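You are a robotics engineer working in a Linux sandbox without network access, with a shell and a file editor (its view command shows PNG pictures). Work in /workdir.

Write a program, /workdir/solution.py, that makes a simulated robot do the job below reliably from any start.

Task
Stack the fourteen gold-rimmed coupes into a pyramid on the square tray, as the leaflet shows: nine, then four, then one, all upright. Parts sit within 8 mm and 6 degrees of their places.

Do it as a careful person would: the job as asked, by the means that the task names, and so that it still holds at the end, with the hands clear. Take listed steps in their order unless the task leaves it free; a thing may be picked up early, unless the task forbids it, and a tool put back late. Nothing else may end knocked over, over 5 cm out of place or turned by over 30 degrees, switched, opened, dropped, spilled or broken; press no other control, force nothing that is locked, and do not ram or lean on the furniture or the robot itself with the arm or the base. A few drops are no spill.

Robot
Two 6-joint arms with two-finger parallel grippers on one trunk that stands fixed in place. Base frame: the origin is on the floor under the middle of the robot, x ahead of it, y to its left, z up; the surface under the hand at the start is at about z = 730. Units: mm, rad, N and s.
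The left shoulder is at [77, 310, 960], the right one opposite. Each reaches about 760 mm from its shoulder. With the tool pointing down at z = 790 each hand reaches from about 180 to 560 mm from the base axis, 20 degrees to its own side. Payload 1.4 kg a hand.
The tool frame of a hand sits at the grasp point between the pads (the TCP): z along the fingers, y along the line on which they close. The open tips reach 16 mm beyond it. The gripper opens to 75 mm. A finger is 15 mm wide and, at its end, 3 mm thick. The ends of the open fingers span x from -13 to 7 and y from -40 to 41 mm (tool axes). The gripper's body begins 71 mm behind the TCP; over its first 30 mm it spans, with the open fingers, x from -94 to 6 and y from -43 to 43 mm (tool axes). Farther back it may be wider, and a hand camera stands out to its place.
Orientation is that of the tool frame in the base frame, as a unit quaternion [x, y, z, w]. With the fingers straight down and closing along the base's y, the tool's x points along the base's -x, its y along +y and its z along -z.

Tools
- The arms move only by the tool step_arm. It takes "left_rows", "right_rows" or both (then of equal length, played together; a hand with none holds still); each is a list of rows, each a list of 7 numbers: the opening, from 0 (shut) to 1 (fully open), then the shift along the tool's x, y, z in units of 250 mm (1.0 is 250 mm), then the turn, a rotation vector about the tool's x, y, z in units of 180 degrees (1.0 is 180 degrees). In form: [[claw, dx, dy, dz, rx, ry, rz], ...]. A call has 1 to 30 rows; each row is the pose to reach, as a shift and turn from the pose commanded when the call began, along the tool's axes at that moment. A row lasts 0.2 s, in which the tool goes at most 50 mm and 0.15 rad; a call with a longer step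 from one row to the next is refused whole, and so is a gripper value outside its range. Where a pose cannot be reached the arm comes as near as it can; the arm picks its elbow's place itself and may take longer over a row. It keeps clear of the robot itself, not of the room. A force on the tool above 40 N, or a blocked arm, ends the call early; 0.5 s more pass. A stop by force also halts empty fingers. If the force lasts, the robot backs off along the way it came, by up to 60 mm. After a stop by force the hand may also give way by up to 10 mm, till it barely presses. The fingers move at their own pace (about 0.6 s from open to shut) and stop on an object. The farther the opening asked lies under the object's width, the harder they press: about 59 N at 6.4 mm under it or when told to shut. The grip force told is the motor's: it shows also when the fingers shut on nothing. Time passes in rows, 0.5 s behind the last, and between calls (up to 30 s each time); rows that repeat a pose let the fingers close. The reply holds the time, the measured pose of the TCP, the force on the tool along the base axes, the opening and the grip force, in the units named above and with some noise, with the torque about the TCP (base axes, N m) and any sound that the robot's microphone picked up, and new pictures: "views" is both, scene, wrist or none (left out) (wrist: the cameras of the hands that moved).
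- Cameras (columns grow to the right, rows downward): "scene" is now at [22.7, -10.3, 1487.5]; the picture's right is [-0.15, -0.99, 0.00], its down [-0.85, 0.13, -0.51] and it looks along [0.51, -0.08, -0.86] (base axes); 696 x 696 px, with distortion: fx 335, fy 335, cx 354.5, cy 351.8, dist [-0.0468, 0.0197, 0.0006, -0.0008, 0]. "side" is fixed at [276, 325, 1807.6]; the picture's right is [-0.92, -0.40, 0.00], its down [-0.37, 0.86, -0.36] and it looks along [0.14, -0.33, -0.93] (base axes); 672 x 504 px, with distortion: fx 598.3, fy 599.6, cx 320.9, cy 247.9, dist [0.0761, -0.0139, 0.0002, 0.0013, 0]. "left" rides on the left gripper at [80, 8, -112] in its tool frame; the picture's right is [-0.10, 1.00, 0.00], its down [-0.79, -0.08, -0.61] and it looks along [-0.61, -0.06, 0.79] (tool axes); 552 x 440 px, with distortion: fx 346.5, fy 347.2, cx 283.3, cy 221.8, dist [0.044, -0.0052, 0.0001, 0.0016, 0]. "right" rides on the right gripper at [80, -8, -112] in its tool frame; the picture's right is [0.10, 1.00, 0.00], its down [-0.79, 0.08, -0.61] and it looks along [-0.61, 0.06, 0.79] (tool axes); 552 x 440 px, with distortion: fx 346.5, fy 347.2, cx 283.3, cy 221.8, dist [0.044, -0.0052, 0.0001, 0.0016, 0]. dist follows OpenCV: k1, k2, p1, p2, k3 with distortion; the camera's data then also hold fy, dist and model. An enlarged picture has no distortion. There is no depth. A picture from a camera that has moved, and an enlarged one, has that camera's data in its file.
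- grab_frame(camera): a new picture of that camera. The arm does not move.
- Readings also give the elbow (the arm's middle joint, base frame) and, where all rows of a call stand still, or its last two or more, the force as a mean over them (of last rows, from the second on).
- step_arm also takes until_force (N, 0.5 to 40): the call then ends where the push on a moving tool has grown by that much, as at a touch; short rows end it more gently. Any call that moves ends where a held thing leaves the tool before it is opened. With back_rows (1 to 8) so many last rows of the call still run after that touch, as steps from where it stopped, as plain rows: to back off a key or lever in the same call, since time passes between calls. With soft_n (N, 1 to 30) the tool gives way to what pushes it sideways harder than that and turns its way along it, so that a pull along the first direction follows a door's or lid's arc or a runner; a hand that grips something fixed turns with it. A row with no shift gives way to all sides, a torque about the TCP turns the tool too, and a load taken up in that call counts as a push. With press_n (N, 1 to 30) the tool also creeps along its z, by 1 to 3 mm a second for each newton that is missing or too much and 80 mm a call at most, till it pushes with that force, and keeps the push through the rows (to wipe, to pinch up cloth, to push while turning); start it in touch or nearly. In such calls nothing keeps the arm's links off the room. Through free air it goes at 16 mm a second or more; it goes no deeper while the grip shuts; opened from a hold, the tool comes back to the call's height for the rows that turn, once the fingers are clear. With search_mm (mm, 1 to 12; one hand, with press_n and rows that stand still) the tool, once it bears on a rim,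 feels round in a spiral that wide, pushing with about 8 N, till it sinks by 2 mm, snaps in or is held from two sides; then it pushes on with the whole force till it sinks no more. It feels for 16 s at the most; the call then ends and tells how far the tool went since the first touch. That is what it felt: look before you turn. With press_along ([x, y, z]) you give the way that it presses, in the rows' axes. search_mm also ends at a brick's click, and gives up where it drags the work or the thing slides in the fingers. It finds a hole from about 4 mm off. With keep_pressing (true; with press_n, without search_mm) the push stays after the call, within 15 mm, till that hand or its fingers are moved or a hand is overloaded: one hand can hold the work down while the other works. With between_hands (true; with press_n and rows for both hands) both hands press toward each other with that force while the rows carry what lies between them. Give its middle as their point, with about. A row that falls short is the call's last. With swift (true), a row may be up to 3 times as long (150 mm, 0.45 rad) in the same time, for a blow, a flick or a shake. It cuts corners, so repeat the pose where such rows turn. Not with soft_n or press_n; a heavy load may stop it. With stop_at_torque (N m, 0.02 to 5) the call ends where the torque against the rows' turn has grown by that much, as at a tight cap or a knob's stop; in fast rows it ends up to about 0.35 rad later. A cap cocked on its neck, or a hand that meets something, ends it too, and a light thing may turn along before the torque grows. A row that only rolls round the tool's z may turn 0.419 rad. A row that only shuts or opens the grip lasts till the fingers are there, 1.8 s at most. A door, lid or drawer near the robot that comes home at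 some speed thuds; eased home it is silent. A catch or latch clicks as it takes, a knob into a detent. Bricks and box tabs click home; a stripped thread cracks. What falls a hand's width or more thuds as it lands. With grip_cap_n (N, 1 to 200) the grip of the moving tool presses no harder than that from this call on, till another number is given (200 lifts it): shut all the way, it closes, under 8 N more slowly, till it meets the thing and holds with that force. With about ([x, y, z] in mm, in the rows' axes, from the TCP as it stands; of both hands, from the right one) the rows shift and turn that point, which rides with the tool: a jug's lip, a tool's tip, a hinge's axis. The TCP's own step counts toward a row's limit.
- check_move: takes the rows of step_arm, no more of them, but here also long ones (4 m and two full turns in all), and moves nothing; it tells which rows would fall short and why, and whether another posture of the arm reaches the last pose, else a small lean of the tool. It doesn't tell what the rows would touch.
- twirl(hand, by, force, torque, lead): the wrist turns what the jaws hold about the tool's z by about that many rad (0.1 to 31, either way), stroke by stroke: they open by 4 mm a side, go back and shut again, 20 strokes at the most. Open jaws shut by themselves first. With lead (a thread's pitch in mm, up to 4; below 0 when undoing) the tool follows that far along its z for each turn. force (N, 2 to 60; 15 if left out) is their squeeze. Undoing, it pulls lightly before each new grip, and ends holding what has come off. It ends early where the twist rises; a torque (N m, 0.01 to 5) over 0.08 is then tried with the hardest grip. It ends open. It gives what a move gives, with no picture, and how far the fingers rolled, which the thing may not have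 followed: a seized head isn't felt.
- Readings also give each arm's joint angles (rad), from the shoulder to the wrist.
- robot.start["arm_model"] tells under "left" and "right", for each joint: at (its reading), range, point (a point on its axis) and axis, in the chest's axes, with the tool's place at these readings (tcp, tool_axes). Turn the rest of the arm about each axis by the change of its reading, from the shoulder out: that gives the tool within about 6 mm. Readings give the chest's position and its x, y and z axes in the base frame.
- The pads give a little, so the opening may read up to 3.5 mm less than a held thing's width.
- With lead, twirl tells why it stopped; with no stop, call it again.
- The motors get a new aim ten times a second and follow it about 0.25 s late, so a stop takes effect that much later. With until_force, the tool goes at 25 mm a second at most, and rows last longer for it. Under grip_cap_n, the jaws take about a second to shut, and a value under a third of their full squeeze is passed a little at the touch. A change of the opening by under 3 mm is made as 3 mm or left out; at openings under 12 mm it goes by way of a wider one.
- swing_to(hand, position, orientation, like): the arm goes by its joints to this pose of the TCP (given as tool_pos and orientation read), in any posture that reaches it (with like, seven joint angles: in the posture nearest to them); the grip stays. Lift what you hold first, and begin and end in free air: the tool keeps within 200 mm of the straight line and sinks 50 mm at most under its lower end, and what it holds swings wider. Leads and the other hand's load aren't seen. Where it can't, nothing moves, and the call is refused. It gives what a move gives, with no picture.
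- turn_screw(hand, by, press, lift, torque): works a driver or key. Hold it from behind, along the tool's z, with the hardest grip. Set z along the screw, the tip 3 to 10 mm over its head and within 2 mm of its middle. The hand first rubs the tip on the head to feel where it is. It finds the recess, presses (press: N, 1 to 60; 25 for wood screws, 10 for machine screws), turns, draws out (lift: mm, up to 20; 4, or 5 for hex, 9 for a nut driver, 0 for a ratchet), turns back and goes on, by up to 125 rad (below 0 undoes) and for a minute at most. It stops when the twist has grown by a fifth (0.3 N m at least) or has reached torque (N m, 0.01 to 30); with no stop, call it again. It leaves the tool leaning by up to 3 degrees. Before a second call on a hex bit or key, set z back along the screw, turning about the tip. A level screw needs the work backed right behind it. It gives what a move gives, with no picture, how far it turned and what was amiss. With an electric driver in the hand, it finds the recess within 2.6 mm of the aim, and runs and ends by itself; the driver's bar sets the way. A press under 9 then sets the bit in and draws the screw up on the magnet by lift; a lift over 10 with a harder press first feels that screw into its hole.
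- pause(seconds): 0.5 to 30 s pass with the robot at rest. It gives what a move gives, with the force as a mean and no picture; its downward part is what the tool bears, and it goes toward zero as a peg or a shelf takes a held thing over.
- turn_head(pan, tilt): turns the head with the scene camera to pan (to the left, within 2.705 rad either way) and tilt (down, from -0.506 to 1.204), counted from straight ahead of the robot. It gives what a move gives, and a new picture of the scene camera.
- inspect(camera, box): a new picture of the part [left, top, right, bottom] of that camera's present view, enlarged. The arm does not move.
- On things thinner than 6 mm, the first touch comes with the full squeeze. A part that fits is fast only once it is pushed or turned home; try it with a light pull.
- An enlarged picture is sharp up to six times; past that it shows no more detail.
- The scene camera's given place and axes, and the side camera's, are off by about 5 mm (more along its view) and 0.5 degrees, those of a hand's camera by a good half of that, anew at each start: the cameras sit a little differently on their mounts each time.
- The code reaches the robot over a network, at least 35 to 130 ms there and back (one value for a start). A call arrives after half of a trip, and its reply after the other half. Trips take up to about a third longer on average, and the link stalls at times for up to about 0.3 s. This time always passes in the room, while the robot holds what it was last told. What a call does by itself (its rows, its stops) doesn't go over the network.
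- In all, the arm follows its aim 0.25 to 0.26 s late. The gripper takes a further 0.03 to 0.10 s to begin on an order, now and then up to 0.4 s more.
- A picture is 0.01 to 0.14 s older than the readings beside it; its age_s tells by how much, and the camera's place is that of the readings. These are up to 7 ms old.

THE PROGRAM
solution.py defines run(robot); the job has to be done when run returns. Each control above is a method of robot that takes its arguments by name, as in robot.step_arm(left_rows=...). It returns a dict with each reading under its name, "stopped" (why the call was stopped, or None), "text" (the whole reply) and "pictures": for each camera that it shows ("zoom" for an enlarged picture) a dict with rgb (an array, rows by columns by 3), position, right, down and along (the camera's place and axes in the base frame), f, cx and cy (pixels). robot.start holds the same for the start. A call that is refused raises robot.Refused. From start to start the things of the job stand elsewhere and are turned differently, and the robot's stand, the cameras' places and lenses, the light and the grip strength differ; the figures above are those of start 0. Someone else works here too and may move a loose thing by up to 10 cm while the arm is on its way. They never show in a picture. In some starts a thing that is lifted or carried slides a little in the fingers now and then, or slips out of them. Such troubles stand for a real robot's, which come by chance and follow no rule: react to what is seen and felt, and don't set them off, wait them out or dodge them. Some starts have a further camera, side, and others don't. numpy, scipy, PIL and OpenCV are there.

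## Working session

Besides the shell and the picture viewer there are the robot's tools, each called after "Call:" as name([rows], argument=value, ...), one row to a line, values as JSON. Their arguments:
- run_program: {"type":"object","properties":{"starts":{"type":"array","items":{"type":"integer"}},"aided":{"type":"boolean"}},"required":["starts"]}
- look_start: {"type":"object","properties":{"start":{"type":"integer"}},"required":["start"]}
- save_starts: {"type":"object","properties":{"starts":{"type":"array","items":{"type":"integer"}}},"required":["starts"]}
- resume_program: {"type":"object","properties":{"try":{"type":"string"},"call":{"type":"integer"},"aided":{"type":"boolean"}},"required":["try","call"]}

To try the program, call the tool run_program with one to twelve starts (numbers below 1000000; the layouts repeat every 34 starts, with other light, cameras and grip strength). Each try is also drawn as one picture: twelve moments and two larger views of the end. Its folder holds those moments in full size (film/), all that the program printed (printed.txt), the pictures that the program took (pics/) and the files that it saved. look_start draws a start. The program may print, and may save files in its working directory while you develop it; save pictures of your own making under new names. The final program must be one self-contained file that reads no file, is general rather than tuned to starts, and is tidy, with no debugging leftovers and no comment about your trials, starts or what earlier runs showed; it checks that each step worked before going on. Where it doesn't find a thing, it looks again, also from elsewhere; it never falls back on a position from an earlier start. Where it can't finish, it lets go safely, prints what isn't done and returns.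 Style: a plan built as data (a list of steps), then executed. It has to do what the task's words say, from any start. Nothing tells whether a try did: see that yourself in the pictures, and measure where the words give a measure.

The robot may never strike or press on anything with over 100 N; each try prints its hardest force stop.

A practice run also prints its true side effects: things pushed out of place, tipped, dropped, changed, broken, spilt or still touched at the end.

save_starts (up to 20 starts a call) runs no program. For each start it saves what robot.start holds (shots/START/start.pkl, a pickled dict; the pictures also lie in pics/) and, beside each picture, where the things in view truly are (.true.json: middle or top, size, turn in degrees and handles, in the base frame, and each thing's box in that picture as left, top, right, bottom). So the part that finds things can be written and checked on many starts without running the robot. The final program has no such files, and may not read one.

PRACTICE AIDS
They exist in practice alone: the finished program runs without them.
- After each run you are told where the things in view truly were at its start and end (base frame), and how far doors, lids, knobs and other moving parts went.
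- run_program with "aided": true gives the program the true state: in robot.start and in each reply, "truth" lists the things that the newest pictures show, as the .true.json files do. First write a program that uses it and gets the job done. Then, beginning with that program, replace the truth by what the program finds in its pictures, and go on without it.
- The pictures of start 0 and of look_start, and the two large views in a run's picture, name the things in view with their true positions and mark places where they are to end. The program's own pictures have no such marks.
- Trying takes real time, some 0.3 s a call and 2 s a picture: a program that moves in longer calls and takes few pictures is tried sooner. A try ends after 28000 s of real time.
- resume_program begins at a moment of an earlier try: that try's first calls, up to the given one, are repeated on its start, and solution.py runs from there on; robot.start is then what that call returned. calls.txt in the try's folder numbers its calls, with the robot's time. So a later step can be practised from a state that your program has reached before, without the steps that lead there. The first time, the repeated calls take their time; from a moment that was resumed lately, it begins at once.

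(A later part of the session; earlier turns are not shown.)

```bash
cd /workdir; sed -n 1,520p dev/src.py
```

```text
"""Stack fourteen gold-rimmed coupes into a pyramid on the square tray.

The glass is nearly invisible, so all measuring is done on gold circles of known
size: the rims of the coupes and the rings printed on the tray. The head camera
maps them; a hand camera finds its own pose in that map and the pose of the coupe
between its fingers. Units are mm and rad; a pose is a 4 x 4 matrix.
"""

import contextlib
import itertools
from collections import Counter, namedtuple

import cv2
import numpy as np
from numpy.linalg import inv, norm
from scipy.sparse.csgraph import dijkstra
from scipy.spatial.transform import Rotation

Band = namedtuple("Band", "radius width height")
Fit = namedtuple("Fit", "x cov hits share")
Place = namedtuple("Place", "name layer back left")
Coupe = namedtuple("Coupe", "rim tilt share")
Grip = namedtuple("Grip", "roll hand rights")
Transfer = namedtuple("Transfer", "arm place hold approach start way end")
Step = namedtuple("Step", "name action check subject tries")

RIM = Band(30.15, 1.6, 3.0)
RING = Band(27.33, 2.0, 0.0)
RING_PITCH = 66.0
PLACE_PITCH = 67.5
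TRAY_FLOOR = 5.0
COUPE_HEIGHT = 88.0
RIM_HEIGHT = 86.5
BOWL_RADIUS = 31.0
FOOT_RADIUS = 26.0
LYING_TILT = np.radians(86)
TRAY_HALF = 118.0
OPEN_WIDTH = 75.0
GRIP_FORCE = 25.0
GRIP_POINT = np.array([-7.5, 0.0, -3.0])
GRIP_DEPTH = 6.0
LEANS = np.radians([25, 30, 20, 35, 15, 10, 40])
REST_LEANS = np.radians([25, 35, 15, 45, 2, 53, 60])
FLATTEST_SIGHT = 0.12
EASY_BEND = 0.85
LEAST_BEND = 0.55
HOVER = 52.0
CARRY = 28.0
TRUNK_FRONT = 171.0
TRUNK_TOP = 868.0
SHOULDER_RADIUS = 75.0
WRIST_RADIUS = 55.0
EDGE = 0.008
UP = np.array([0.0, 0.0, 1.0])

PLACES = [
    Place("back row, middle", 0, 1, 0),
    Place("back row, left", 0, 1, 1),
    Place("back row, right", 0, 1, -1),
    Place("middle row, middle", 0, 0, 0),
    Place("middle row, left", 0, 0, 1),
    Place("middle row, right", 0, 0, -1),
    Place("front row, middle", 0, -1, 0),
    Place("front row, left", 0, -1, 1),
    Place("front row, right", 0, -1, -1),
    Place("second layer, back left", 1, 0.5, 0.5),
    Place("second layer, back right", 1, 0.5, -0.5),
    Place("second layer, front left", 1, -0.5, 0.5),
    Place("second layer, front right", 1, -0.5, -0.5),
    Place("top", 2, 0, 0),
]

# Spots on the bare table where a coupe can be set down to be gripped anew.
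RESTS = [Place("beside the tray", None, back, side * left)
         for left in (2.7, 3.9, 5.1) for back in (-0.3, -1.3, 0.7) for side in (1, -1)]


def note(*a, **k):
    pass


class Trouble(Exception):
    """A step did not work out."""


# ---------------------------------------------------------------- geometry

def turn(vector):
    return cv2.Rodrigues(np.asarray(vector, float))[0]


def squared_up(axes):
    """The rotation matrix that comes nearest to three rounded axes."""
    return Rotation.from_matrix(np.column_stack(axes)).as_matrix()


def pose(position, axes=None):
    matrix = np.eye(4)
    matrix[:3, 3] = position
    if axes is not None:
        matrix[:3, :3] = axes
    return matrix


def apply(frame, points):
    return points @ frame[:3, :3].T + frame[:3, 3]


def nudged(frame, change):
    """The frame shifted by change[:3] and turned about its origin by change[3:]."""
    return pose(frame[:3, 3] + change[:3], turn(change[3:]) @ frame[:3, :3])


def offset(frame, origin):
    """The change that nudges origin onto frame."""
    spin = Rotation.from_matrix(frame[:3, :3] @ origin[:3, :3].T).as_rotvec()
    return np.r_[frame[:3, 3] - origin[:3, 3], spin]


def shifted(frame, shift):
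    return pose(shift) @ frame


def bearing(vector):
    return np.arctan2(vector[1], vector[0])


def toward(heading):
    return np.array([np.cos(heading), np.sin(heading), 0.0])


def tilt_of(frame):
    return np.arccos(np.clip(frame[2, 2], -1, 1))


def sight_angle(coupe, eye):
    """How steeply an eye looks into a coupe; below zero it sees the bowl's underside."""
    ray = apply(inv(coupe), eye)
    return np.arcsin(ray[2] / norm(ray))


def upright(rim, heading):
    return pose(rim, turn(heading * UP))


def lying(rim, heading):
    """A coupe on its side, with its mouth toward the heading."""
    return pose(rim, turn(heading * UP) @ turn([0, LYING_TILT, 0]))


def grip_pose(rim, heading, lean):
    """The hand round an upright bowl, leaning about the line on which it closes."""
    axes = turn(heading * UP) @ turn([0, -lean, 0]) @ np.diag([-1.0, 1.0, -1.0])
    return pose(rim - GRIP_DEPTH * UP - axes @ GRIP_POINT, axes)


def bowl_grip(lean, rights):
    """The hand round the bowl of a lying coupe, in the frame of that coupe once it is rolled."""
    hand = grip_pose(-5 * UP, 0, lean) @ pose((-2.5, 0, -6))
    return Grip(upright((0, 0, 0), np.pi * (lean < 0)), hand, rights)


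def foot_grip(side):
    """The hand pinching the upper edge of a lying coupe's foot by its faces."""
    axes = turn([0, np.pi / 2, 0]) @ turn(side * np.pi / 2 * UP) @ turn([0, -0.35, 0])
    return Grip(np.eye(4), pose((-11, 0, 1 - RIM_HEIGHT), axes) @ pose(-16 * UP), False)


def raised(frame, rise):
    return shifted(frame, rise * UP)


def between(frames, spacing):
    """Poses spread along the straight legs from one frame to the next."""
    for start, end in zip(frames, frames[1:]):
        change = offset(end, start)
        length = norm(change * [1, 1, 1, 120, 120, 120])
        for part in np.linspace(0, 1, 2 + int(length / spacing)):
            yield nudged(start, change * part)


def circle(band, centre=(0, 0, 0), count=48):
    """Points round a gold band, each with its tangent, width and height as offset points."""
    out = np.array([toward(a) for a in np.arange(count) * 2 * np.pi / count])
    middle = np.asarray(centre) + band.radius * out
    return np.stack([middle, middle + np.cross(UP, out), middle + band.width * out,
                     middle + band.height * UP], axis=1)


def polyline(corners, counts):
    """Pairs of close points spread along a polyline."""
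    return np.array([[a + t * (b - a), a + (t + 0.01) * (b - a)]
                     for a, b, n in zip(corners, corners[1:], counts)
                     for t in (np.arange(n) + 0.5) / n])


def lattice(*axes):
    return np.stack(np.meshgrid(*axes, indexing="ij"), axis=-1).astype(float)


def level_grid(low, high, cell, z):
    return lattice(*(np.arange(a, b, cell) for a, b in zip(low, high)), (z,))[:, :, 0]


COMPASS = np.array([toward(heading) for heading in np.arange(12) * np.pi / 6])
RING_CENTRES = lattice((-1, 0, 1), (-1, 0, 1), (0,)).reshape(-1, 3) * RING_PITCH
TRAY_RINGS = np.concatenate([circle(RING, centre) for centre in RING_CENTRES])
RIM_POINTS = circle(RIM, count=72)
NEAR_ARC = RIM_POINTS[RIM_POINTS[:, 0, 0] < -0.6 * RIM.radius, 0]
STEM_POINTS = np.outer(np.linspace(-84, -34, 24), UP)
FOOT_POINTS = RIM_POINTS[::3, 0] * FOOT_RADIUS / RIM.radius - (RIM_HEIGHT - 1) * UP
GLASS_POINTS = np.vstack([RIM_POINTS[::3, 0], FOOT_POINTS])
TRAY_EDGE = polyline(np.array([[1, 1, 0], [1, -1, 0], [-1, -1, 0], [-1, 1, 0], [1, 1, 0]])
                     * (TRAY_HALF - 2) + 4 * UP, [80] * 4)[:, 0]

# A hand that slants along a fallen coupe can set it upright. Others can only lay it elsewhere.
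RIGHTING_GRIPS = [bowl_grip(lean, True) for lean in np.radians([-40, 52, 63])]
TURNING_GRIPS = [*(bowl_grip(lean, False) for lean in np.radians([-65, -86, -110, 86, 110, 126])),
                 foot_grip(1), foot_grip(-1)]

# An open finger as its hand's camera sees it: outer edge, tip, sloping inner edge.
FINGER = np.array([[6, 53.7, -31], [6, 45.1, -10.5], [6, 40.3, 16], [6, 37.9, 16],
                   [-7.6, 37.9, 16], [-35.8, 37.9, -25]])
FINGER_EDGES = np.concatenate([polyline((FINGER * [1, side, 1])[::side], (10, 12, 4, 3, 14)[::side])
                               for side in (1, -1)])

# Points on the open hand that could touch something: fingers, body and camera.
BLADE = np.array([[7, 70, -71], [7, 45, -10], [7, 40.5, 16], [-8, 40.5, 16], [-30, 45, -15],
                  [-94, 70, -71]])
HAND_POINTS = np.concatenate(
    [polyline(BLADE * [1, side, 1], (6, 13, 3, 13, 8))[:, 0] for side in (1, 0.85, -0.85, -1)]
    + [lattice((-94, -44, 6), (-58, -29, 0, 29, 58), (-71, -101)).reshape(-1, 3),
       [[x, y, z] for x, z in ((70, -100), (92, -101), (106, -121)) for y in (-22, 0, 22)]])


def distances(points, rims):
    """How far each point is from the nearest of the standing coupes with these rims."""
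    gap = points[:, None] - np.reshape(rims, (-1, 3))
    beside, above = norm(gap[..., :2], axis=-1) - BOWL_RADIUS, gap[..., 2] - 2
    return np.maximum(beside, above).min(axis=1, initial=np.inf)


def clearance(hand, rims):
    """The room between the open hand and the coupes with these rims."""
    return (distances(apply(hand, HAND_POINTS), rims) - 7 * (HAND_POINTS[:, 2] < -70)).min()


# ---------------------------------------------------------------- pictures

def sample(image, pixels):
    return cv2.remap(image, pixels.astype(np.float32), None, cv2.INTER_LINEAR)


def slopes(image):
    return np.dstack([cv2.Sobel(image, -1, *order, scale=1 / 8) for order in ((1, 0), (0, 1))])


def normals(pixels):
    along = pixels[:, 1] - pixels[:, 0]
    return np.c_[-along[:, 1], along[:, 0]] / (norm(along, axis=1, keepdims=True) + 1e-9)


class View:
    """A picture with its camera, and the means to fit gold circles to it."""

    def __init__(self, picture, correction=np.eye(4)):
        axes = squared_up([picture[name] for name in ("right", "down", "along")])
        self.pose = correction @ pose(picture["position"], axes)
        self.focal = np.array([picture["f"], picture.get("fy", picture["f"])])
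        self.centre = np.array([picture["cx"], picture["cy"]])
        self.dist = picture.get("dist")
        self.rgb = picture["rgb"].astype(np.float32)
        self.size = np.array(self.rgb.shape[1::-1])
        red, green, blue = cv2.split(cv2.GaussianBlur(self.rgb, (0, 0), 0.6))
        warm = (red + green) / 2
        self.gold = cv2.GaussianBlur((warm - blue) / (warm + blue + 60), (0, 0), 0.7)
        self.slope = slopes(self.gold)
        self.clear = np.pad(np.ones(np.array(self.gold.shape) - 10, np.uint8), 5)

    def local(self, points):
        return apply(inv(self.pose), points)

    def pixels(self, local):
        depth = np.maximum(local[..., 2], 1.0)
        x, y = (np.clip(local[..., k] / depth, -1.6, 1.6) for k in (0, 1))
        if self.dist is not None:
            k1, k2, p1, p2, k3 = self.dist
            r = x * x + y * y
            x, y = (x * k + 2 * p1 * x * y + p2 * (r + 2 * x * x),
                    y * k + 2 * p2 * x * y + p1 * (r + 2 * y * y))
        return np.stack([x, y], axis=-1) * self.focal + self.centre

    def read(self, image, points):
        """The values of an image of this view at points in space."""
        spots = self.pixels(self.local(points))
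        return sample(image, spots.reshape(-1, *spots.shape[-2:])).reshape(points.shape[:-1])

    def shows(self, pixels):
        return sample(self.clear, pixels[None])[0] > 0

    def hide(self, local):
        """Disregard the part of the picture that these points span."""
        outline = cv2.convexHull(np.rint(self.pixels(local)).astype(np.int32))
        cv2.fillConvexPoly(self.clear, outline, 0)

    def lightness(self):
        return np.log(self.rgb.mean(axis=2) + 10)

    def edges(self, size):
        """For each pixel, how clearly an edge such as that of glass shows beside it (0 to 1)."""
        steep = norm(slopes(cv2.GaussianBlur(self.lightness(), (0, 0), 1)), axis=2)
        return np.minimum(cv2.dilate(steep, np.ones((size, size))) / 0.05, 1)

    def thin_gold(self, size):
        shape = cv2.getStructuringElement(cv2.MORPH_ELLIPSE, (size, size))
        return cv2.morphologyEx(self.gold, cv2.MORPH_TOPHAT, shape)

    def circle_map(self, band, z, low, high, cell):
        """For each point of a level grid, how much a gold circle round it shows (0 to 1)."""
        grid = level_grid(low, high, cell, z)
        thin = self.thin_gold(2 * int(self.focal[0] / 300) + 5)
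        flat = np.minimum(sample(thin, self.pixels(self.local(grid))) / 0.1, 1)
        n = int((band.radius + 12) / cell)
        off = np.hypot(*np.mgrid[-n:n + 1, -n:n + 1]) * cell - band.radius
        core, sides = (np.exp(-0.5 * (d / 1.5) ** 2) for d in (off, np.abs(off) - 7))
        kernel = (core / core.sum() - sides / sides.sum()).astype(np.float32)
        return cv2.filter2D(flat, -1, kernel, borderType=cv2.BORDER_CONSTANT), grid

    def trace(self, local, reach):
        """How far across each point of a projected band the gold lies, within reach pixels."""
        spots = self.pixels(local)
        middle, normal = spots[:, 0], normals(spots)
        extent = np.einsum("nij,nj->ni", spots[:, 2:] - spots[:, :1], normal)
        half = np.hypot(norm(extent, axis=1, keepdims=True), 2.6) / 2
        across = np.arange(-reach - 3, reach + 3.1, 0.5)
        flanks = []
        for sign in (1, -1):
            probes = middle[:, None] + (across - sign * half)[..., None] * normal[:, None]
            flanks.append(sign * np.einsum("nkj,nj->nk", sample(self.slope, probes), normal))
        strength = np.maximum(np.minimum(*flanks) - EDGE, 0) * (np.abs(across) <= reach)
        best = across[np.argmax(strength * np.exp(-(across / reach) ** 2), axis=1)]
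        edges = []
        for flank in flanks:
            edge = best
            for _ in range(4):
                window = np.exp(-((across - edge[:, None]) / 1.7) ** 2)
                weight = np.maximum(flank, 0) ** 2 * window + 1e-12
                edge = weight @ across / weight.sum(axis=1)
            edges.append(edge)
        return middle, normal, np.mean(edges, axis=0), strength.any(axis=1) & self.shows(middle)

    def fit(self, model, spread, reach=6.0, start=None):
        """Fit x so that model(x), band points in the camera's frame, lies on the gold."""
        spread = np.asarray(spread, float)
        x = np.zeros(len(spread)) if start is None else np.array(start, float)
        for radius in np.geomspace(reach, 1.5, 5):
            middle, normal, miss, found = self.trace(model(x), radius)
            moves = [self.pixels(model(x + d / 1000)[:, 0]) - middle for d in np.diag(spread)]
            effect = np.einsum("knj,nj->nk", moves, normal) * 1000
            step = np.zeros(len(x))
            for scale in np.geomspace(radius, max(radius / 4, 0.7), 5):
                weight = found / (1 + ((miss - effect @ step) / scale) ** 2) ** 2
                info = effect.T @ (weight[:, None] * effect) + np.eye(len(x))
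                step = np.linalg.solve(info, effect.T @ (weight * miss) - x / spread)
            x = x + step * spread
        hits = int(np.sum(found & (np.abs(miss - effect @ step) < 1.0)))
        share = hits / max(self.shows(middle).sum(), 1)
        return Fit(x, inv(info) * np.outer(spread, spread), hits, share)

    def near_gold(self, size):
        """For each pixel, how much nearer it lies to a gold line than its surroundings do."""
        away = cv2.distanceTransform((self.thin_gold(size) < 0.06).astype(np.uint8), cv2.DIST_L2, 3)
        near = np.exp(-0.5 * (np.minimum(away, 50) / 2.5) ** 2)
        return near - cv2.GaussianBlur(near, (0, 0), 8)

    def likely_poses(self, guess, points, count):
        """Camera poses round a guess that lay many of the points on thin gold."""
        reach = 70
        near = np.pad(self.near_gold(11), reach)
        trials = []
        for roll, advance in itertools.product(range(-10, 11, 2), range(-20, 21, 10)):
            camera = guess @ pose(advance * UP, turn(np.radians(roll) * UP))
            spots = self.pixels(apply(inv(camera), points[:, 0]))
            spots = np.rint(spots[self.shows(spots)]).astype(int)
            if len(spots) == 0:
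                continue
            score = sum(near[y:y + 2 * reach + 1:2, x:x + 2 * reach + 1:2] for x, y in spots)
            shift = 2 * np.array(np.unravel_index(score.argmax(), score.shape))[::-1] - reach
            middle = spots.mean(axis=0) - self.centre
            old, new = np.r_[middle / self.focal, 1], np.r_[(middle + shift) / self.focal, 1]
            swing = turn(np.cross(new, old) / norm(new) / norm(old))
            trials.append((score.max(), camera @ pose((0, 0, 0), swing)))
        return [camera for _, camera in sorted(trials, key=lambda trial: -trial[0])[:count]]


# ---------------------------------------------------------------- the table, seen from the head

class Table:
    """Where the tray and the coupes are."""

    LOW, HIGH = np.array([120.0, -660.0]), np.array([820.0, 660.0])

    def __init__(self, robot):
        self.robot = robot
        self.head = self.facing = None
        self.level = np.eye(4)
        self.tray = None
        self.loose = []
        self.fallen = []
        self.placed = {}
        self.fresh = None
        self.lost = None

    def zoom(self, low, high, heights):
        """An enlarged picture of a box of space."""
        corners = lattice((low[0], high[0]), (low[1], high[1]), heights).reshape(-1, 3)
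        spots = np.clip(self.head.pixels(self.head.local(corners)), 0, self.head.size - 1)
        box = [*np.floor(spots.min(axis=0)), *np.ceil(spots.max(axis=0))]
        reply = self.robot.inspect(camera="scene", box=[int(edge) for edge in box])
        return View(reply["pictures"]["zoom"], self.level)

    def find_tray(self):
        """Search the whole picture for nine rings in a square; their pose, or None."""
        view = View(self.robot.grab_frame(camera="scene")["pictures"]["scene"], self.level)
        cell, trials = 2.0, []
        for z in range(695, 776, 20):
            rings, grid = view.circle_map(RING, z, self.LOW, self.HIGH, cell)
            for yaw in np.radians(np.arange(-45, 45, 1.5)):
                steps = np.rint(RING_CENTRES @ turn(yaw * UP).T / cell).astype(int)
                score = sum(np.roll(rings, (-i, -j), axis=(0, 1)) for i, j, _ in steps)
                trials.append((score.max(), upright(grid.reshape(-1, 3)[score.argmax()], yaw)))
        guess = max(trials, key=lambda trial: trial[0])[1]
        view = self.zoom(guess[:2, 3] - 125, guess[:2, 3] + 125, guess[2:3, 3])
        fit = view.fit(lambda x: view.local(apply(nudged(guess, x), TRAY_RINGS)),
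                       [20, 20, 30, 0.03, 0.03, 0.05], reach=14)
        note('tray', fit.share, fit.x)
        return nudged(guess, fit.x) if self.rings_show(fit) else None

    def rings_show(self, fit):
        return fit.share > 0.18 + 0.04 * len(self.free_rings())

    def free_rings(self):
        return [place for place in PLACES if place.layer == 0 and place not in self.placed]

    def face(self, pan, tilt):
        if (pan, tilt) != self.facing:
            self.head = View(self.robot.turn_head(pan=pan, tilt=tilt)["pictures"]["scene"])
            self.facing = pan, tilt

    def tray_area(self):
        return self.tray[:2, 3] - 115, self.tray[:2, 3] + 115

    def view_tray(self):
        """Measure the tray in an enlarged picture, and give that. Its floor is taken as level."""
        for attempt in range(2):
            if attempt or self.tray is None:
                seen = self.find_tray()
                if seen is None:
                    return None
                if self.tray is None:
                    self.tray = upright(seen[:3, 3], bearing(seen[:, 0]))
                    self.level = self.tray @ inv(seen)
                self.tray = upright([*seen[:2, 3], self.tray[2, 3]], bearing(seen[:, 0]))
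            view = self.zoom(*self.tray_area(), (self.tray[2, 3], self.rim_level(1) + 30))
            fit = view.fit(lambda x: view.local(apply(nudged(self.tray, x), TRAY_RINGS)),
                           [5, 5, 1e-3, 1e-6, 1e-6, 0.03], reach=5)
            note('view_tray', round(fit.share, 2), fit.x[:2])
            if self.rings_show(fit):
                self.tray = nudged(self.tray, fit.x)
                return view
        return None

    def rim_level(self, layer):
        """The height of a layer's rims; layer None is the bare table."""
        rise = -TRAY_FLOOR if layer is None else layer * COUPE_HEIGHT
        return self.tray[2, 3] + rise + RIM_HEIGHT

    def spot(self, place, pitch=PLACE_PITCH):
        """Where the middle of the rim belongs."""
        flat = apply(self.tray, np.array([place.back, place.left, 0]) * pitch)
        return np.r_[flat[:2], self.rim_level(place.layer)]

    @staticmethod
    def coupes_in(view, z, low, high):
        """The standing coupes that a view shows with their rims at about this height."""
        score, grid = view.circle_map(RIM, z, low - 45, high + 45, 1.0)
        peaks = (score == cv2.dilate(score, np.ones((21, 21)))) & (score > 0.2)
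        found = []
        for centre in grid[peaks][np.argsort(-score[peaks])[:25]]:
            guess = pose(centre)
            fit = view.fit(lambda x: view.local(apply(nudged(guess, x), RIM_POINTS)),
                           [5, 5, 5, 0.1, 0.1, 1e-4], reach=4)
            coupe = Coupe(centre + fit.x[:3], fit.x[3:], fit.hits / len(RIM_POINTS))
            if abs(fit.x[2]) < 15 and coupe.share > (0.55 if norm(coupe.tilt) < 0.05 else 0.8):
                found.append(coupe)
        return found

    def on_leaflet(self, points):
        """Which points are seen against the bright leaflet, whose print has gold too."""
        light = cv2.medianBlur(self.head.rgb.mean(axis=2), 5)
        rests = np.array([self.spot(rest) - RIM_HEIGHT * UP for rest in RESTS])
        table = np.median(self.head.read(light, rests))
        bright = self.head.read(cv2.dilate(light, np.ones((15, 15))), points) > 1.45 * table
        return bright & (points[..., 0] > self.tray[0, 3] + TRAY_HALF)

    def stray_gold(self, view, low, high):
        """The places and headings at which gold of nothing known looks most like a lying rim."""
        near = view.near_gold(11)
        rims = [pose(rim) for rim in self.rims()] + self.fallen
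        known = [(apply(rim, RIM_POINTS[:, 0]), 4) for rim in rims]
        known += [(apply(self.tray, TRAY_RINGS[:, 0]), 3), (apply(self.tray, TRAY_EDGE), 9)]
        for points, width in known:
            for spot in np.rint(view.pixels(view.local(points))).astype(int).tolist():
                cv2.circle(near, spot, width, 0, -1)
        grid = level_grid(low, high, 3, self.lying_level()).reshape(-1, 3)
        bare = ~self.on_leaflet(grid)
        probes = np.vstack([RIM_POINTS[::4, 0], [[0, -42, 0], [0, 42, 0]]])
        weights = np.r_[np.full(18, 1 / 18), -0.4, -0.4]
        trials = []
```

```bash
cd /workdir; sed -n 520,1020p dev/src.py
```

```text
        trials = []
        for heading in np.arange(0, np.pi, 0.1):
            points = grid[:, None] + probes @ (turn(heading * UP) @ turn([0, np.pi / 2, 0])).T
            score = bare * (np.maximum(view.read(near, points), 0) @ weights)
            trials.append((score.max(), grid[score.argmax()], heading))
        trials.sort(key=lambda trial: -trial[0])
        return [(score, rim, heading) for k, (score, rim, heading) in enumerate(trials)
                if score > 0.25 and all(norm(rim - other[1]) > 15 for other in trials[:k])]

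    def resting(self, rim, heading):
        """The pose of a fallen coupe; bowl and foot each lie on the table or on the tray."""
        bowl, foot = (TRAY_FLOOR * (self.beyond_tray(rim - depth * toward(heading)) < 0)
                      for depth in (0, RIM_HEIGHT))
        slant = pose((0, 0, 0), turn([0, (foot - bowl) / RIM_HEIGHT, 0]))
        return lying(np.r_[rim[:2], self.lying_level() + bowl], heading) @ slant

    def fit_fallen(self, view, rim, heading):
        """A lying coupe fitted near a guess, or None. Stem and foot tell which way it points."""
        edges, trials = view.edges(5), []
        for guess in (self.resting(rim, heading), self.resting(rim, heading + np.pi)):
            fit = view.fit(lambda x: view.local(apply(nudged(guess, x), RIM_POINTS)),
                           [5, 5, 1, 1e-4, 1e-4, 0.15], reach=8)
            coupe = nudged(guess, fit.x)
            glass = view.read(edges, apply(coupe, np.vstack([STEM_POINTS, FOOT_POINTS]))).mean()
            trials.append((glass, fit.hits / len(RIM_POINTS), coupe))
        glass, share, coupe = max(trials, key=lambda trial: trial[0] + trial[1])
        note('fallen?', coupe[:3, 3], np.degrees(bearing(coupe[:, 2])), [(round(float(t[0]), 2), round(t[1], 2)) for t in trials])
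        return coupe if glass > 0.45 and share > 0.5 else None

    def scan_fallen(self, tiles):
        """Search views, each with the corners of its part of the table, for lying coupes."""
        trials = [trial for tile in tiles for trial in self.stray_gold(*tile)]
        for _, rim, heading in sorted(trials, key=lambda trial: -trial[0])[:5]:
            if self.missing() and all(norm(coupe[:3, 3] - rim) > 40 for coupe in self.fallen):
                view = self.zoom(rim[:2] - 150, rim[:2] + 150, rim[2:])
                coupe = self.fit_fallen(view, rim, heading)
                if coupe is not None:
                    self.fallen.append(coupe)

    def lying_level(self):
        return self.tray[2, 3] - TRAY_FLOOR + BOWL_RADIUS

    def on_level(self, coupe, z):
        """The coupe moved along its line of sight to the height at which it must stand."""
        eye = (self.level @ self.head.pose)[:3, 3]
        return coupe._replace(rim=eye + (coupe.rim - eye) * (z - eye[2]) / (coupe.rim[2] - eye[2]))

    def add(self, coupe, layer):
        level = self.rim_level(layer if self.beyond_tray(coupe.rim) < -18 else None)
        if abs(coupe.rim[2] - level) < 6:
            coupe = self.on_level(coupe, level)
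        if any(norm(coupe.rim - rim) < 30 for rim in self.rims()):
            return
        place = min(PLACES, key=lambda place: norm(self.spot(place) - coupe.rim))
        if norm(self.spot(place) - coupe.rim) < 25:
            self.placed[place] = coupe
        else:
            self.loose.append(coupe)

    def scan(self, low, high):
        """Add the coupes that stand on a part of the table, and give the view of it."""
        z = self.rim_level(None)
        view = self.zoom(low - 40, high + 40, (z, z - RIM_HEIGHT))
        for coupe in self.coupes_in(view, z, low, high):
            self.add(coupe, 0)
        return view

    def scan_tray(self):
        """Begin a new map with the tray and what stands on it, from the top down.

        A rim seen through a bowl above it is bent out of shape. The coupe that it
        carries shows that it still stands, so it keeps its last measure.
        """
        earlier = {place: coupe._replace(rim=apply(inv(self.tray), coupe.rim))
                   for place, coupe in self.placed.items()}
        view = self.view_tray()
        if view is None:
            raise Trouble("the tray is not in sight")
        self.loose, self.fallen, self.placed = [], [], {}
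        for layer in (2, 1, 0):
            for coupe in self.coupes_in(view, self.rim_level(layer), *self.tray_area()):
                if coupe.share > 0.85 or not self.covered(coupe.rim):
                    self.add(coupe, layer)
            for place, coupe in earlier.items():
                rim = apply(self.tray, coupe.rim)
                if place.layer == layer and self.covered(rim):
                    self.add(coupe._replace(rim=rim), layer)

    def survey(self):
        """Look anew at the tray and at the coupes on and beside it; whether all were found."""
        before = np.array([coupe.rim[:2] for coupe in self.loose]).reshape(-1, 2)
        self.scan_tray()
        for side in (1, -1):
            group = before[side * (before[:, 1] - self.tray[1, 3]) > 0]
            if len(group):
                self.scan(group.min(axis=0) - 20, group.max(axis=0) + 20)
        size = (self.HIGH - self.LOW) / (2, 3)
        corners = self.LOW + size * lattice(range(2), range(3)).reshape(-1, 2)
        tiles = [(self.scan(low, low + size), low, low + size) for low in corners if self.missing()]
        if self.missing():
            self.scan_fallen(tiles)
        note('survey', 'loose', len(self.loose), 'fallen', len(self.fallen), 'placed', [(*(c.rim - self.spot(p, RING_PITCH))[:2].round(1).tolist(), round(float(np.degrees(norm(c.tilt))), 1), round(c.share, 2)) for p in PLACES if (c := self.placed.get(p))])
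        return not self.missing()

    def missing(self):
        return len(self.rims()) + len(self.fallen) < len(PLACES)

    def settled(self, place):
        """Whether a coupe stands well at a place. One just set is judged more strictly."""
        coupe, slack = self.placed.get(place), 6.0 if place == self.fresh else 7.0
        return (coupe is not None and norm(coupe.rim - self.spot(place, RING_PITCH)) < slack
                and norm(coupe.tilt) < np.radians(4.5))

    def standing(self, rim, heading):
        """The pose of the coupe with this rim. It tilts if its foot is on the tray's edge."""
        for coupe in self.unsettled():
            if norm(coupe.rim - rim) < 1 and norm(coupe.tilt) > 0.1:
                return pose(rim, turn(coupe.tilt) @ turn(heading * UP))
        return upright(rim, heading)

    def rims(self):
        return [coupe.rim for coupe in [*self.loose, *self.placed.values()]]

    def others(self, rim, apart=30):
        """The tops of all coupes but the one with this rim; a fallen one is a row of low tops."""
        return ([other for other in self.rims() if norm(other - rim) > apart]
                + [apply(coupe, -depth * UP) + BOWL_RADIUS * UP for coupe in self.fallen
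                   for depth in (5, 45, 80) if norm(coupe[:3, 3] - rim) > 30])

    def unseen(self):
        """Low tops that fence off the spot where a coupe was lost, until it is found again."""
        if self.lost is None or not self.missing():
            return []
        return list(np.r_[self.lost[:2], self.lying_level() + BOWL_RADIUS] + 45 * COMPASS[::2])

    def beyond_tray(self, point):
        return np.abs(apply(inv(self.tray), point)[:2]).max() - TRAY_HALF

    def unsettled(self):
        return self.loose + [self.placed[place] for place in self.placed if not self.settled(place)]

    def covered(self, rim):
        return any(other[2] > rim[2] + 30 and norm((other - rim)[:2]) < 60 for other in self.rims())

    def forget(self, rim):
        self.fallen = [coupe for coupe in self.fallen if norm(coupe[:3, 3] - rim) > 30]
        self.loose = [coupe for coupe in self.loose if norm(coupe.rim - rim) > 30]
        self.placed = {place: coupe for place, coupe in self.placed.items()
                       if norm(coupe.rim - rim) > 30}

    def marks(self, eye):
        """The points of rims and free rings that an eye sees from above, and not through a bowl."""
        rings = [apply(self.tray, circle(RING, np.array([place.back, place.left, 0]) * RING_PITCH))
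                 for place in self.free_rings()]
        marks = np.concatenate(rings + [RIM_POINTS + rim for rim in self.rims()])
        marks = marks[eye[2] - marks[:, 0, 2] > FLATTEST_SIGHT * norm(eye - marks[:, 0], axis=1)]
        for coupe in self.fallen:
            if abs(sight_angle(coupe, eye)) > FLATTEST_SIGHT:
                marks = np.concatenate([marks, apply(coupe, RIM_POINTS)])
        for rim in self.rims():
            part = (rim[2] - 15 - marks[:, 0, 2:]) / (eye[2] - marks[:, 0, 2:])
            crossing = marks[:, 0] + part * (eye - marks[:, 0])
            marks = marks[(part[:, 0] < 0) | (norm((crossing - rim)[:, :2], axis=1) > BOWL_RADIUS)]
        return marks

    def unchanged_along(self, way):
        """Whether no coupe has turned up beside a way since the survey."""
        count, points = len(self.rims()), np.array([frame[:2, 3] for frame in way])
        self.scan(points.min(axis=0) - 60, points.max(axis=0) + 60)
        return len(self.rims()) == count


# ---------------------------------------------------------------- an arm and its camera

class Arm:
    """One arm. Its true pose is its reading plus an error that its camera keeps measuring."""

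    # Spread of the error's parts: joint zeros, shoulder place, camera seat, sag, and a local rest.
    ERROR_SPREAD = np.r_[0.02, 0.02, 0.02, 0.04, 0.04, 0.08, 12, 12, 12, 4, 4, 4, 0.01, 0.01, 0.01,
                         0.01, 0.01, 0.01, 0.9, 0.9, 0.9, 0.005, 0.005, 0.005]

    def __init__(self, robot, side):
        self.robot, self.side = robot, side
        start = robot.start
        model = start["arm_model"][side]
        chest = pose(start["chest position"], np.array(start["chest axes"]).T)
        self.moving = [k for k, (low, high) in enumerate(model["range"]) if high > low]
        self.zero, self.limits, points, axes = (np.array(model[name], float)[self.moving]
                                                for name in ("at", "range", "point", "axis"))
        self.points = apply(chest, points)
        self.axes = axes @ chest[:3, :3].T / norm(axes, axis=1, keepdims=True)
        self.home = chest @ pose(model["tcp"], squared_up(model["tool_axes"]))
        self.shoulder = self.points[0]
        self.outward = np.sign(self.shoulder[1])
        self.error = np.zeros(len(self.ERROR_SPREAD))
        self.error_cov = np.diag(self.ERROR_SPREAD ** 2)
        self.read(start)
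        self.command = self.last_look = self.reading
        self.opening = 1.0
        self.camera = inv(self.reading) @ View(start["pictures"][side]).pose
        self.fingers = np.eye(4)
        self.held = None
        self.picture = None

    def read(self, reply):
        axes = Rotation.from_quat(reply[self.side + "_orientation"]).as_matrix()
        self.reading = pose(reply[self.side + "_tool_pos"], axes)
        self.angles = np.array(reply[self.side + "_joint angles"])[self.moving]
        self.width = reply[self.side + "_grip_width"]

    def lag(self):
        """How far the soft joints leave the tool behind its command."""
        return (self.command - self.reading)[:3, 3]

    def chain(self, angles):
        """The tool's pose at these joint angles, and the places and axes of the joints."""
        frame, points, axes = np.eye(4), [], []
        for point, axis, angle in zip(self.points, self.axes, angles - self.zero):
            points.append(apply(frame, point))
            axes.append(frame[:3, :3] @ axis)
            spin = turn(axis * angle)
            frame = frame @ pose(point - spin @ point, spin)
        return frame @ self.home, np.array(points), np.array(axes)

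    def forward(self, angles):
        """The tool's pose at these joint angles, and how each joint moves it."""
        tool, points, axes = self.chain(angles)
        return tool, np.hstack([np.cross(axes, tool[:3, 3] - points), axes]).T

    def solve(self, tool, margin=0.0):
        """Joint angles for a tool pose, kept off their limits, and whether they reach it."""
        angles = self.zero
        scale = np.array([1, 1, 1, 200, 200, 200])
        for _ in range(40):
            reached, effect = self.forward(angles)
            miss, effect = offset(tool, reached) * scale, effect * scale[:, None]
            if norm(miss) < 0.3:
                return angles, True
            step = np.linalg.solve(effect.T @ effect + 50 * np.eye(len(angles)), effect.T @ miss)
            angles = np.clip(angles + step / max(1, np.abs(step).max() / 0.5),
                             self.limits[:, 0] + margin, self.limits[:, 1] - margin)
        return angles, False

    def error_terms(self, angles):
        tool, effect = self.forward(angles)
        sag = (effect * effect[2] / 300)[:, 1:4]
        return np.hstack([effect, np.eye(6, 3), np.kron(np.eye(2), tool[:3, :3]), sag, np.eye(6)])

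    def tool(self):
        return nudged(self.reading, self.error_terms(self.angles) @ self.error)

    def hand(self):
        """Where the fingers truly are."""
        return self.tool() @ self.fingers

    def reading_for(self, hand):
        """What the tool reads when the fingers truly are at this pose."""
        tool = hand @ inv(self.fingers)
        return nudged(tool, -self.error_terms(self.solve(tool)[0]) @ self.error)

    def reaches(self, hand, bend=LEAST_BEND):
        """Whether the fingers get to this pose with the elbow bent, clear of trunk and shoulder."""
        reading = self.reading_for(hand)
        points = apply(reading, HAND_POINTS)
        angles, solved = self.solve(reading, margin=0.06)
        return (solved and angles[2] > bend and np.sin(angles[4]) > 0.3
                and norm((points - self.shoulder)[:, :2], axis=1).min() > SHOULDER_RADIUS
                and np.all((points[:, 0] > TRUNK_FRONT) | (points[:, 2] > TRUNK_TOP)))

    def keeps_off(self, hand, rims, room=0):
        """Whether hand, wrist and forearm are clear of the coupes with these rims."""
        if clearance(hand, rims) <= room:
            return False
        joints = self.chain(self.solve(hand)[0])[1]
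        links = np.linspace(joints[2:-1], joints[3:], 6).reshape(-1, 3)
        return distances(links, rims).min() > WRIST_RADIUS

    def rows(self, commands):
        steps = [offset(inv(self.command) @ command, np.eye(4)) for command in commands]
        units = np.repeat([250, np.pi], 3)
        return {self.side + "_rows": [[self.opening, *(step / units).tolist()] for step in steps]}

    def can_travel(self, hands):
        reply = self.robot.check_move(**self.rows(map(self.reading_for, hands)))
        return "fall short" not in reply["text"]

    def play(self, commands, look=False, **options):
        """Send poses as rows; with look, take a picture at the end."""
        for first in range(0, len(commands), 30):
            part = commands[first:first + 30]
            if look and first + 30 >= len(commands):
                options["views"] = "wrist"
            reply = self.robot.step_arm(**self.rows(part), **options)
            self.read(reply)
            cut_short = reply["stopped"] or "out of reach" in reply["text"]
            self.command = self.reading if cut_short else part[-1]
            if cut_short or norm(self.lag() - 12 * UP) > 32:
                raise Trouble(f"the {self.side} arm stopped: {reply['stopped'] or 'it fell short'}")
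        if look:
            self.picture = reply["pictures"][self.side]

    def outlook(self):
        """The last picture without the hand itself and what it holds."""
        view, seat = View(self.picture), inv(self.camera) @ self.fingers
        blade = np.vstack([[6, 58, -71], FINGER, [-90, 37.9, -71]])
        blade[:, 1] -= (OPEN_WIDTH - self.width) / 2
        body = np.array([[-94, -60, -71], [-94, 60, -71], [6, 60, -80], [6, -60, -80]])
        for outline in (blade, blade * [1, -1, 1], body):
            view.hide(apply(seat, outline))
        if self.held is not None:
            rim = RIM_POINTS[:, 0]
            view.hide(apply(seat @ self.held, np.vstack([1.1 * rim + 3 * UP, 0.8 * rim - 28 * UP])))
        return view

    def glide(self, commands, pace, look):
        """Go through commanded poses, easing in and out of each, at pace mm a row."""
        rows = []
        for start, end in zip([self.command] + commands, commands):
            change = offset(end, start)
            parts = np.linspace(0, 1, 2 + int(norm(change[:3]) / 30))
            angles = [self.solve(nudged(start, change * part))[0][:4] for part in parts]
            by_tool = max(norm(change[:3]) / pace, norm(change[3:]) / 0.12, 1e-6) * parts[1]
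            by_joints = np.abs(np.diff(angles, axis=0)).max(axis=1) * 240 / pace
            needs = np.r_[0, np.cumsum(np.maximum(by_tool, by_joints))]
            for count in itertools.count(1):
                speeds = np.minimum(np.minimum(np.arange(count), np.arange(count)[::-1]) + 1, 4) / 4
                if speeds.sum() >= needs[-1]:
                    break
            parts = np.interp(np.cumsum(speeds) / speeds.sum(), needs / needs[-1], parts)
            rows += [nudged(start, change * part) for part in parts]
        self.play(rows + rows[-1:] * look, look)

    def travel(self, hands, pace, look=False):
        self.glide([self.reading_for(hand) for hand in hands], pace, look)

    def close_in(self, hand, pace=8.0):
        """Move by what is truly missing to this pose, whatever the joints lag, and look."""
        self.glide([nudged(self.command, offset(hand, self.hand()))], pace, True)

    def look_again(self):
        self.play([self.command] * 4, look=True)

    def grip(self, opening):
        self.opening = opening
        self.play([self.command] * 2, grip_cap_n=GRIP_FORCE)

    def fade_error(self):
        """The local part of the error is known the less, the farther the hand has moved."""
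        moved = offset(self.reading, self.last_look)
        self.last_look = self.reading
        keep = np.ones(len(self.error))
        keep[-6:] = 0.85 * np.exp(-norm(moved[:3]) / 80)
        self.error *= keep
        self.error_cov *= np.outer(keep, keep)
        self.error_cov += np.diag((1 - keep ** 2) * self.ERROR_SPREAD ** 2)

    def locate(self, table):
        """Measure the hand's pose on the gold circles in its last picture; whether they fit."""
        self.fade_error()
        terms, tool = self.error_terms(self.angles), self.tool()
        doubt = terms @ self.error_cov @ terms.T
        spread = 4 * np.sqrt(np.diag(doubt))
        marks = table.marks((tool @ self.camera)[:3, 3])
        local = apply(inv(tool @ self.camera), marks[:, 0])
        away = norm(local, axis=1)
        marks = marks[(local[:, 2] > 0.55 * away) & (away > 60) & (away < 460)]
        if len(marks) < 25:
            return False

        def model(x):
            return apply(inv(nudged(tool, x) @ self.camera), marks)

        view = self.outlook()
        fits = [view.fit(model, spread, reach=7)]
        if fits[0].share < (0.7 if spread[3:].max() > 0.05 else 0.5):
            fits += [view.fit(model, spread, 8, offset(camera @ inv(self.camera), tool))
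                     for camera in view.likely_poses(tool @ self.camera, marks, 6)]
        fit = max(fits, key=lambda fit: fit.hits * np.all(np.abs(fit.x) < 1.5 * spread))
        note('   locate', len(fits), fit.hits, round(fit.share, 2), fit.x[:3], np.degrees(fit.x[3:]), view=view, local=model(fit.x))
        if fit.hits < 25 or fit.share < 0.4 or np.any(np.abs(fit.x) > 1.5 * spread):
            note('NOLOCATE', fit.hits, fit.share)
            return False
        gain = self.error_cov @ terms.T @ inv(doubt + fit.cov)
        self.error += gain @ fit.x
        self.error_cov -= gain @ terms @ self.error_cov
        return True

    def find_fingers(self, views):
        """Find the open fingers before the camera, in pictures with varied backgrounds."""
        mean = np.mean([view.lightness() for view in views], axis=0)
        slope = slopes(cv2.GaussianBlur(mean, (0, 0), 1.2))
        contrast = cv2.GaussianBlur(cv2.dilate(norm(slope, axis=2), np.ones((7, 7))), (0, 0), 2)
        slope /= contrast[..., None] + 0.03
        seat = inv(self.camera)
        outward = normals(views[0].pixels(apply(seat, FINGER_EDGES)))
        shift = np.zeros(3)
        for steps in (np.arange(-14, 14.1, 1.0), np.arange(-1.5, 1.6, 0.25)):
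            trials = shift + lattice(steps, steps, steps).reshape(-1, 3)
            spots = views[0].pixels(apply(seat, FINGER_EDGES[:, 0] + trials[:, None]))
            score = np.einsum("knj,nj->k", sample(slope, spots), outward) / len(outward)
            shift = trials[score.argmax()]
        note('fingers', self.side, shift, score.max())
        if score.max() < 0.55:
            raise Trouble(f"the {self.side} camera does not show its fingers clearly")
        self.fingers = pose(shift)

    def sight_angle(self, rim):
        """How steeply the camera looks into a rim that is given in the fingers' frame."""
        return sight_angle(self.fingers @ rim, self.camera[:3, 3])

    def fit_rim(self, view, guess):
        """How much shows of a rim near a guess in the fingers' frame, and its pose."""
        seat = inv(self.camera) @ self.fingers @ guess
        fit = view.fit(lambda x: apply(seat @ nudged(np.eye(4), x), RIM_POINTS),
                       [4, 4, 4, 0.06, 0.06, 1e-4], reach=7)
        return fit.hits / len(RIM_POINTS), guess @ nudged(np.eye(4), fit.x)

    def fit_hold(self, view, guess):
        """Fit the held rim. A changed hold counts only if the arc before the fingers is gold."""
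        share, rim = self.fit_rim(view, guess)
        slide = offset(rim, self.held)
        if norm(slide[:3]) < 3 and norm(slide[3:]) < 0.06:
            return share, rim
        arc = view.pixels(apply(inv(self.camera) @ self.fingers @ rim, NEAR_ARC))
        return share * (np.mean(sample(view.gold, arc[None]) > 0.12) > 0.85), rim

    def likely_holds(self, view, count):
        """Poses into which the coupe may have slid or swung, that lay its rim on gold."""
        seat, near = inv(self.camera) @ self.fingers, view.near_gold(21)
        centres = lattice(np.arange(-24, 15, 2), (-3, 0, 3), np.arange(-22, 25, 2)).reshape(-1, 3)
        trials = []
        for swing in np.arange(-1.0, 1.01, 0.1):
            axes = turn([0, swing, 0]) @ self.held[:3, :3]
            points = RIM_POINTS[::2, 0] @ axes.T + centres[:, None]
            score = sample(near, view.pixels(apply(seat, points))).mean(axis=1) - 0.1 * abs(swing)
            trials += [(score[k], pose(centres[k], axes)) for k in np.argsort(-score)[:3]]
        trials.sort(key=lambda trial: -trial[0])
        return [rim for _, rim in trials if abs(self.sight_angle(rim)) > 0.08][:count]

    def track_held(self):
        """Measure the coupe between the fingers in the last picture; whether it shows.

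        A rim seen edge-on tells no more than its height, and one behind its bowl nothing.
        """
        if self.sight_angle(self.held) < -0.4:
            return False
        view = View(self.picture)
        share, rim = self.fit_hold(view, self.held)
        if share < 0.7:
            fits = [self.fit_hold(view, guess) for guess in self.likely_holds(view, 18)]
            other = max(fits, key=lambda fit: (fit[0] * (abs(self.sight_angle(fit[1])) > 0.05)
                                               - 0.25 * tilt_of(inv(self.held) @ fit[1])))
            if other[0] > max(share + 0.2, 0.5):
                share, rim = other
        note('   held', round(share, 2), offset(rim, self.held)[:3], np.degrees(offset(rim, self.held)[3:]), round(self.sight_angle(rim), 2), share=share, rim=rim)
        if norm(offset(rim, self.held)[:3]) > 5 or norm(offset(rim, self.held)[3:]) > 0.1: note('SLID', share, self.held[:3, 3], rim[:3, 3], np.degrees(offset(rim, self.held)[3:]))
        edge_on = abs(self.sight_angle(rim)) < FLATTEST_SIGHT
        if share < (0.3 if edge_on else 0.45):
            note('NORIM', share)
            return False
        self.held = self.held @ pose((inv(self.held) @ rim)[2, 3] * UP) if edge_on else rim
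        return True

    def holds(self):
        """Whether the opening fits the part that was gripped: the bowl, or the thin foot."""
        if self.held is None:
            return False
        by_foot = abs(self.held[1, 3]) > BOWL_RADIUS
        return abs(self.width - (2 if by_foot else 2 * BOWL_RADIUS - 2)) < 5

    def heading_to(self, point):
        return bearing(point - self.shoulder)

    def tucked(self, heading):
        """The hand drawn in toward the shoulder, above everything on the table."""
        return grip_pose(self.shoulder + 230 * toward(heading) + 85 * UP, heading, 0.35)

    def tucked_before(self, hand):
        return self.tucked(self.heading_to(hand[:3, 3]))

    def park(self, spread=0.8):
        """Draw the hand in and swing it out of the head camera's sight."""
        rest = self.tucked(spread * self.outward)
        if norm(offset(rest, self.hand())[:3]) > 20:
            self.travel([self.tucked_before(self.hand()), rest], 42)


# ---------------------------------------------------------------- choosing a coupe and its way

class Planner:
    """Finds the transfers by which one arm could bring a coupe to one place."""

    def __init__(self, table, arm, place, bend):
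        self.table, self.arm, self.place, self.bend = table, arm, place, bend
        self.spot = table.spot(place)

    def front_of(self, point):
        """The point, drawn toward the shoulder and well off the leaflet behind the tray."""
        beyond = point[0] - (self.table.tray[0, 3] + 60)
        ray = (point - self.arm.shoulder) * [1, 1, 0]
        return point - ray * beyond / ray[0] if beyond > 25 else point
```

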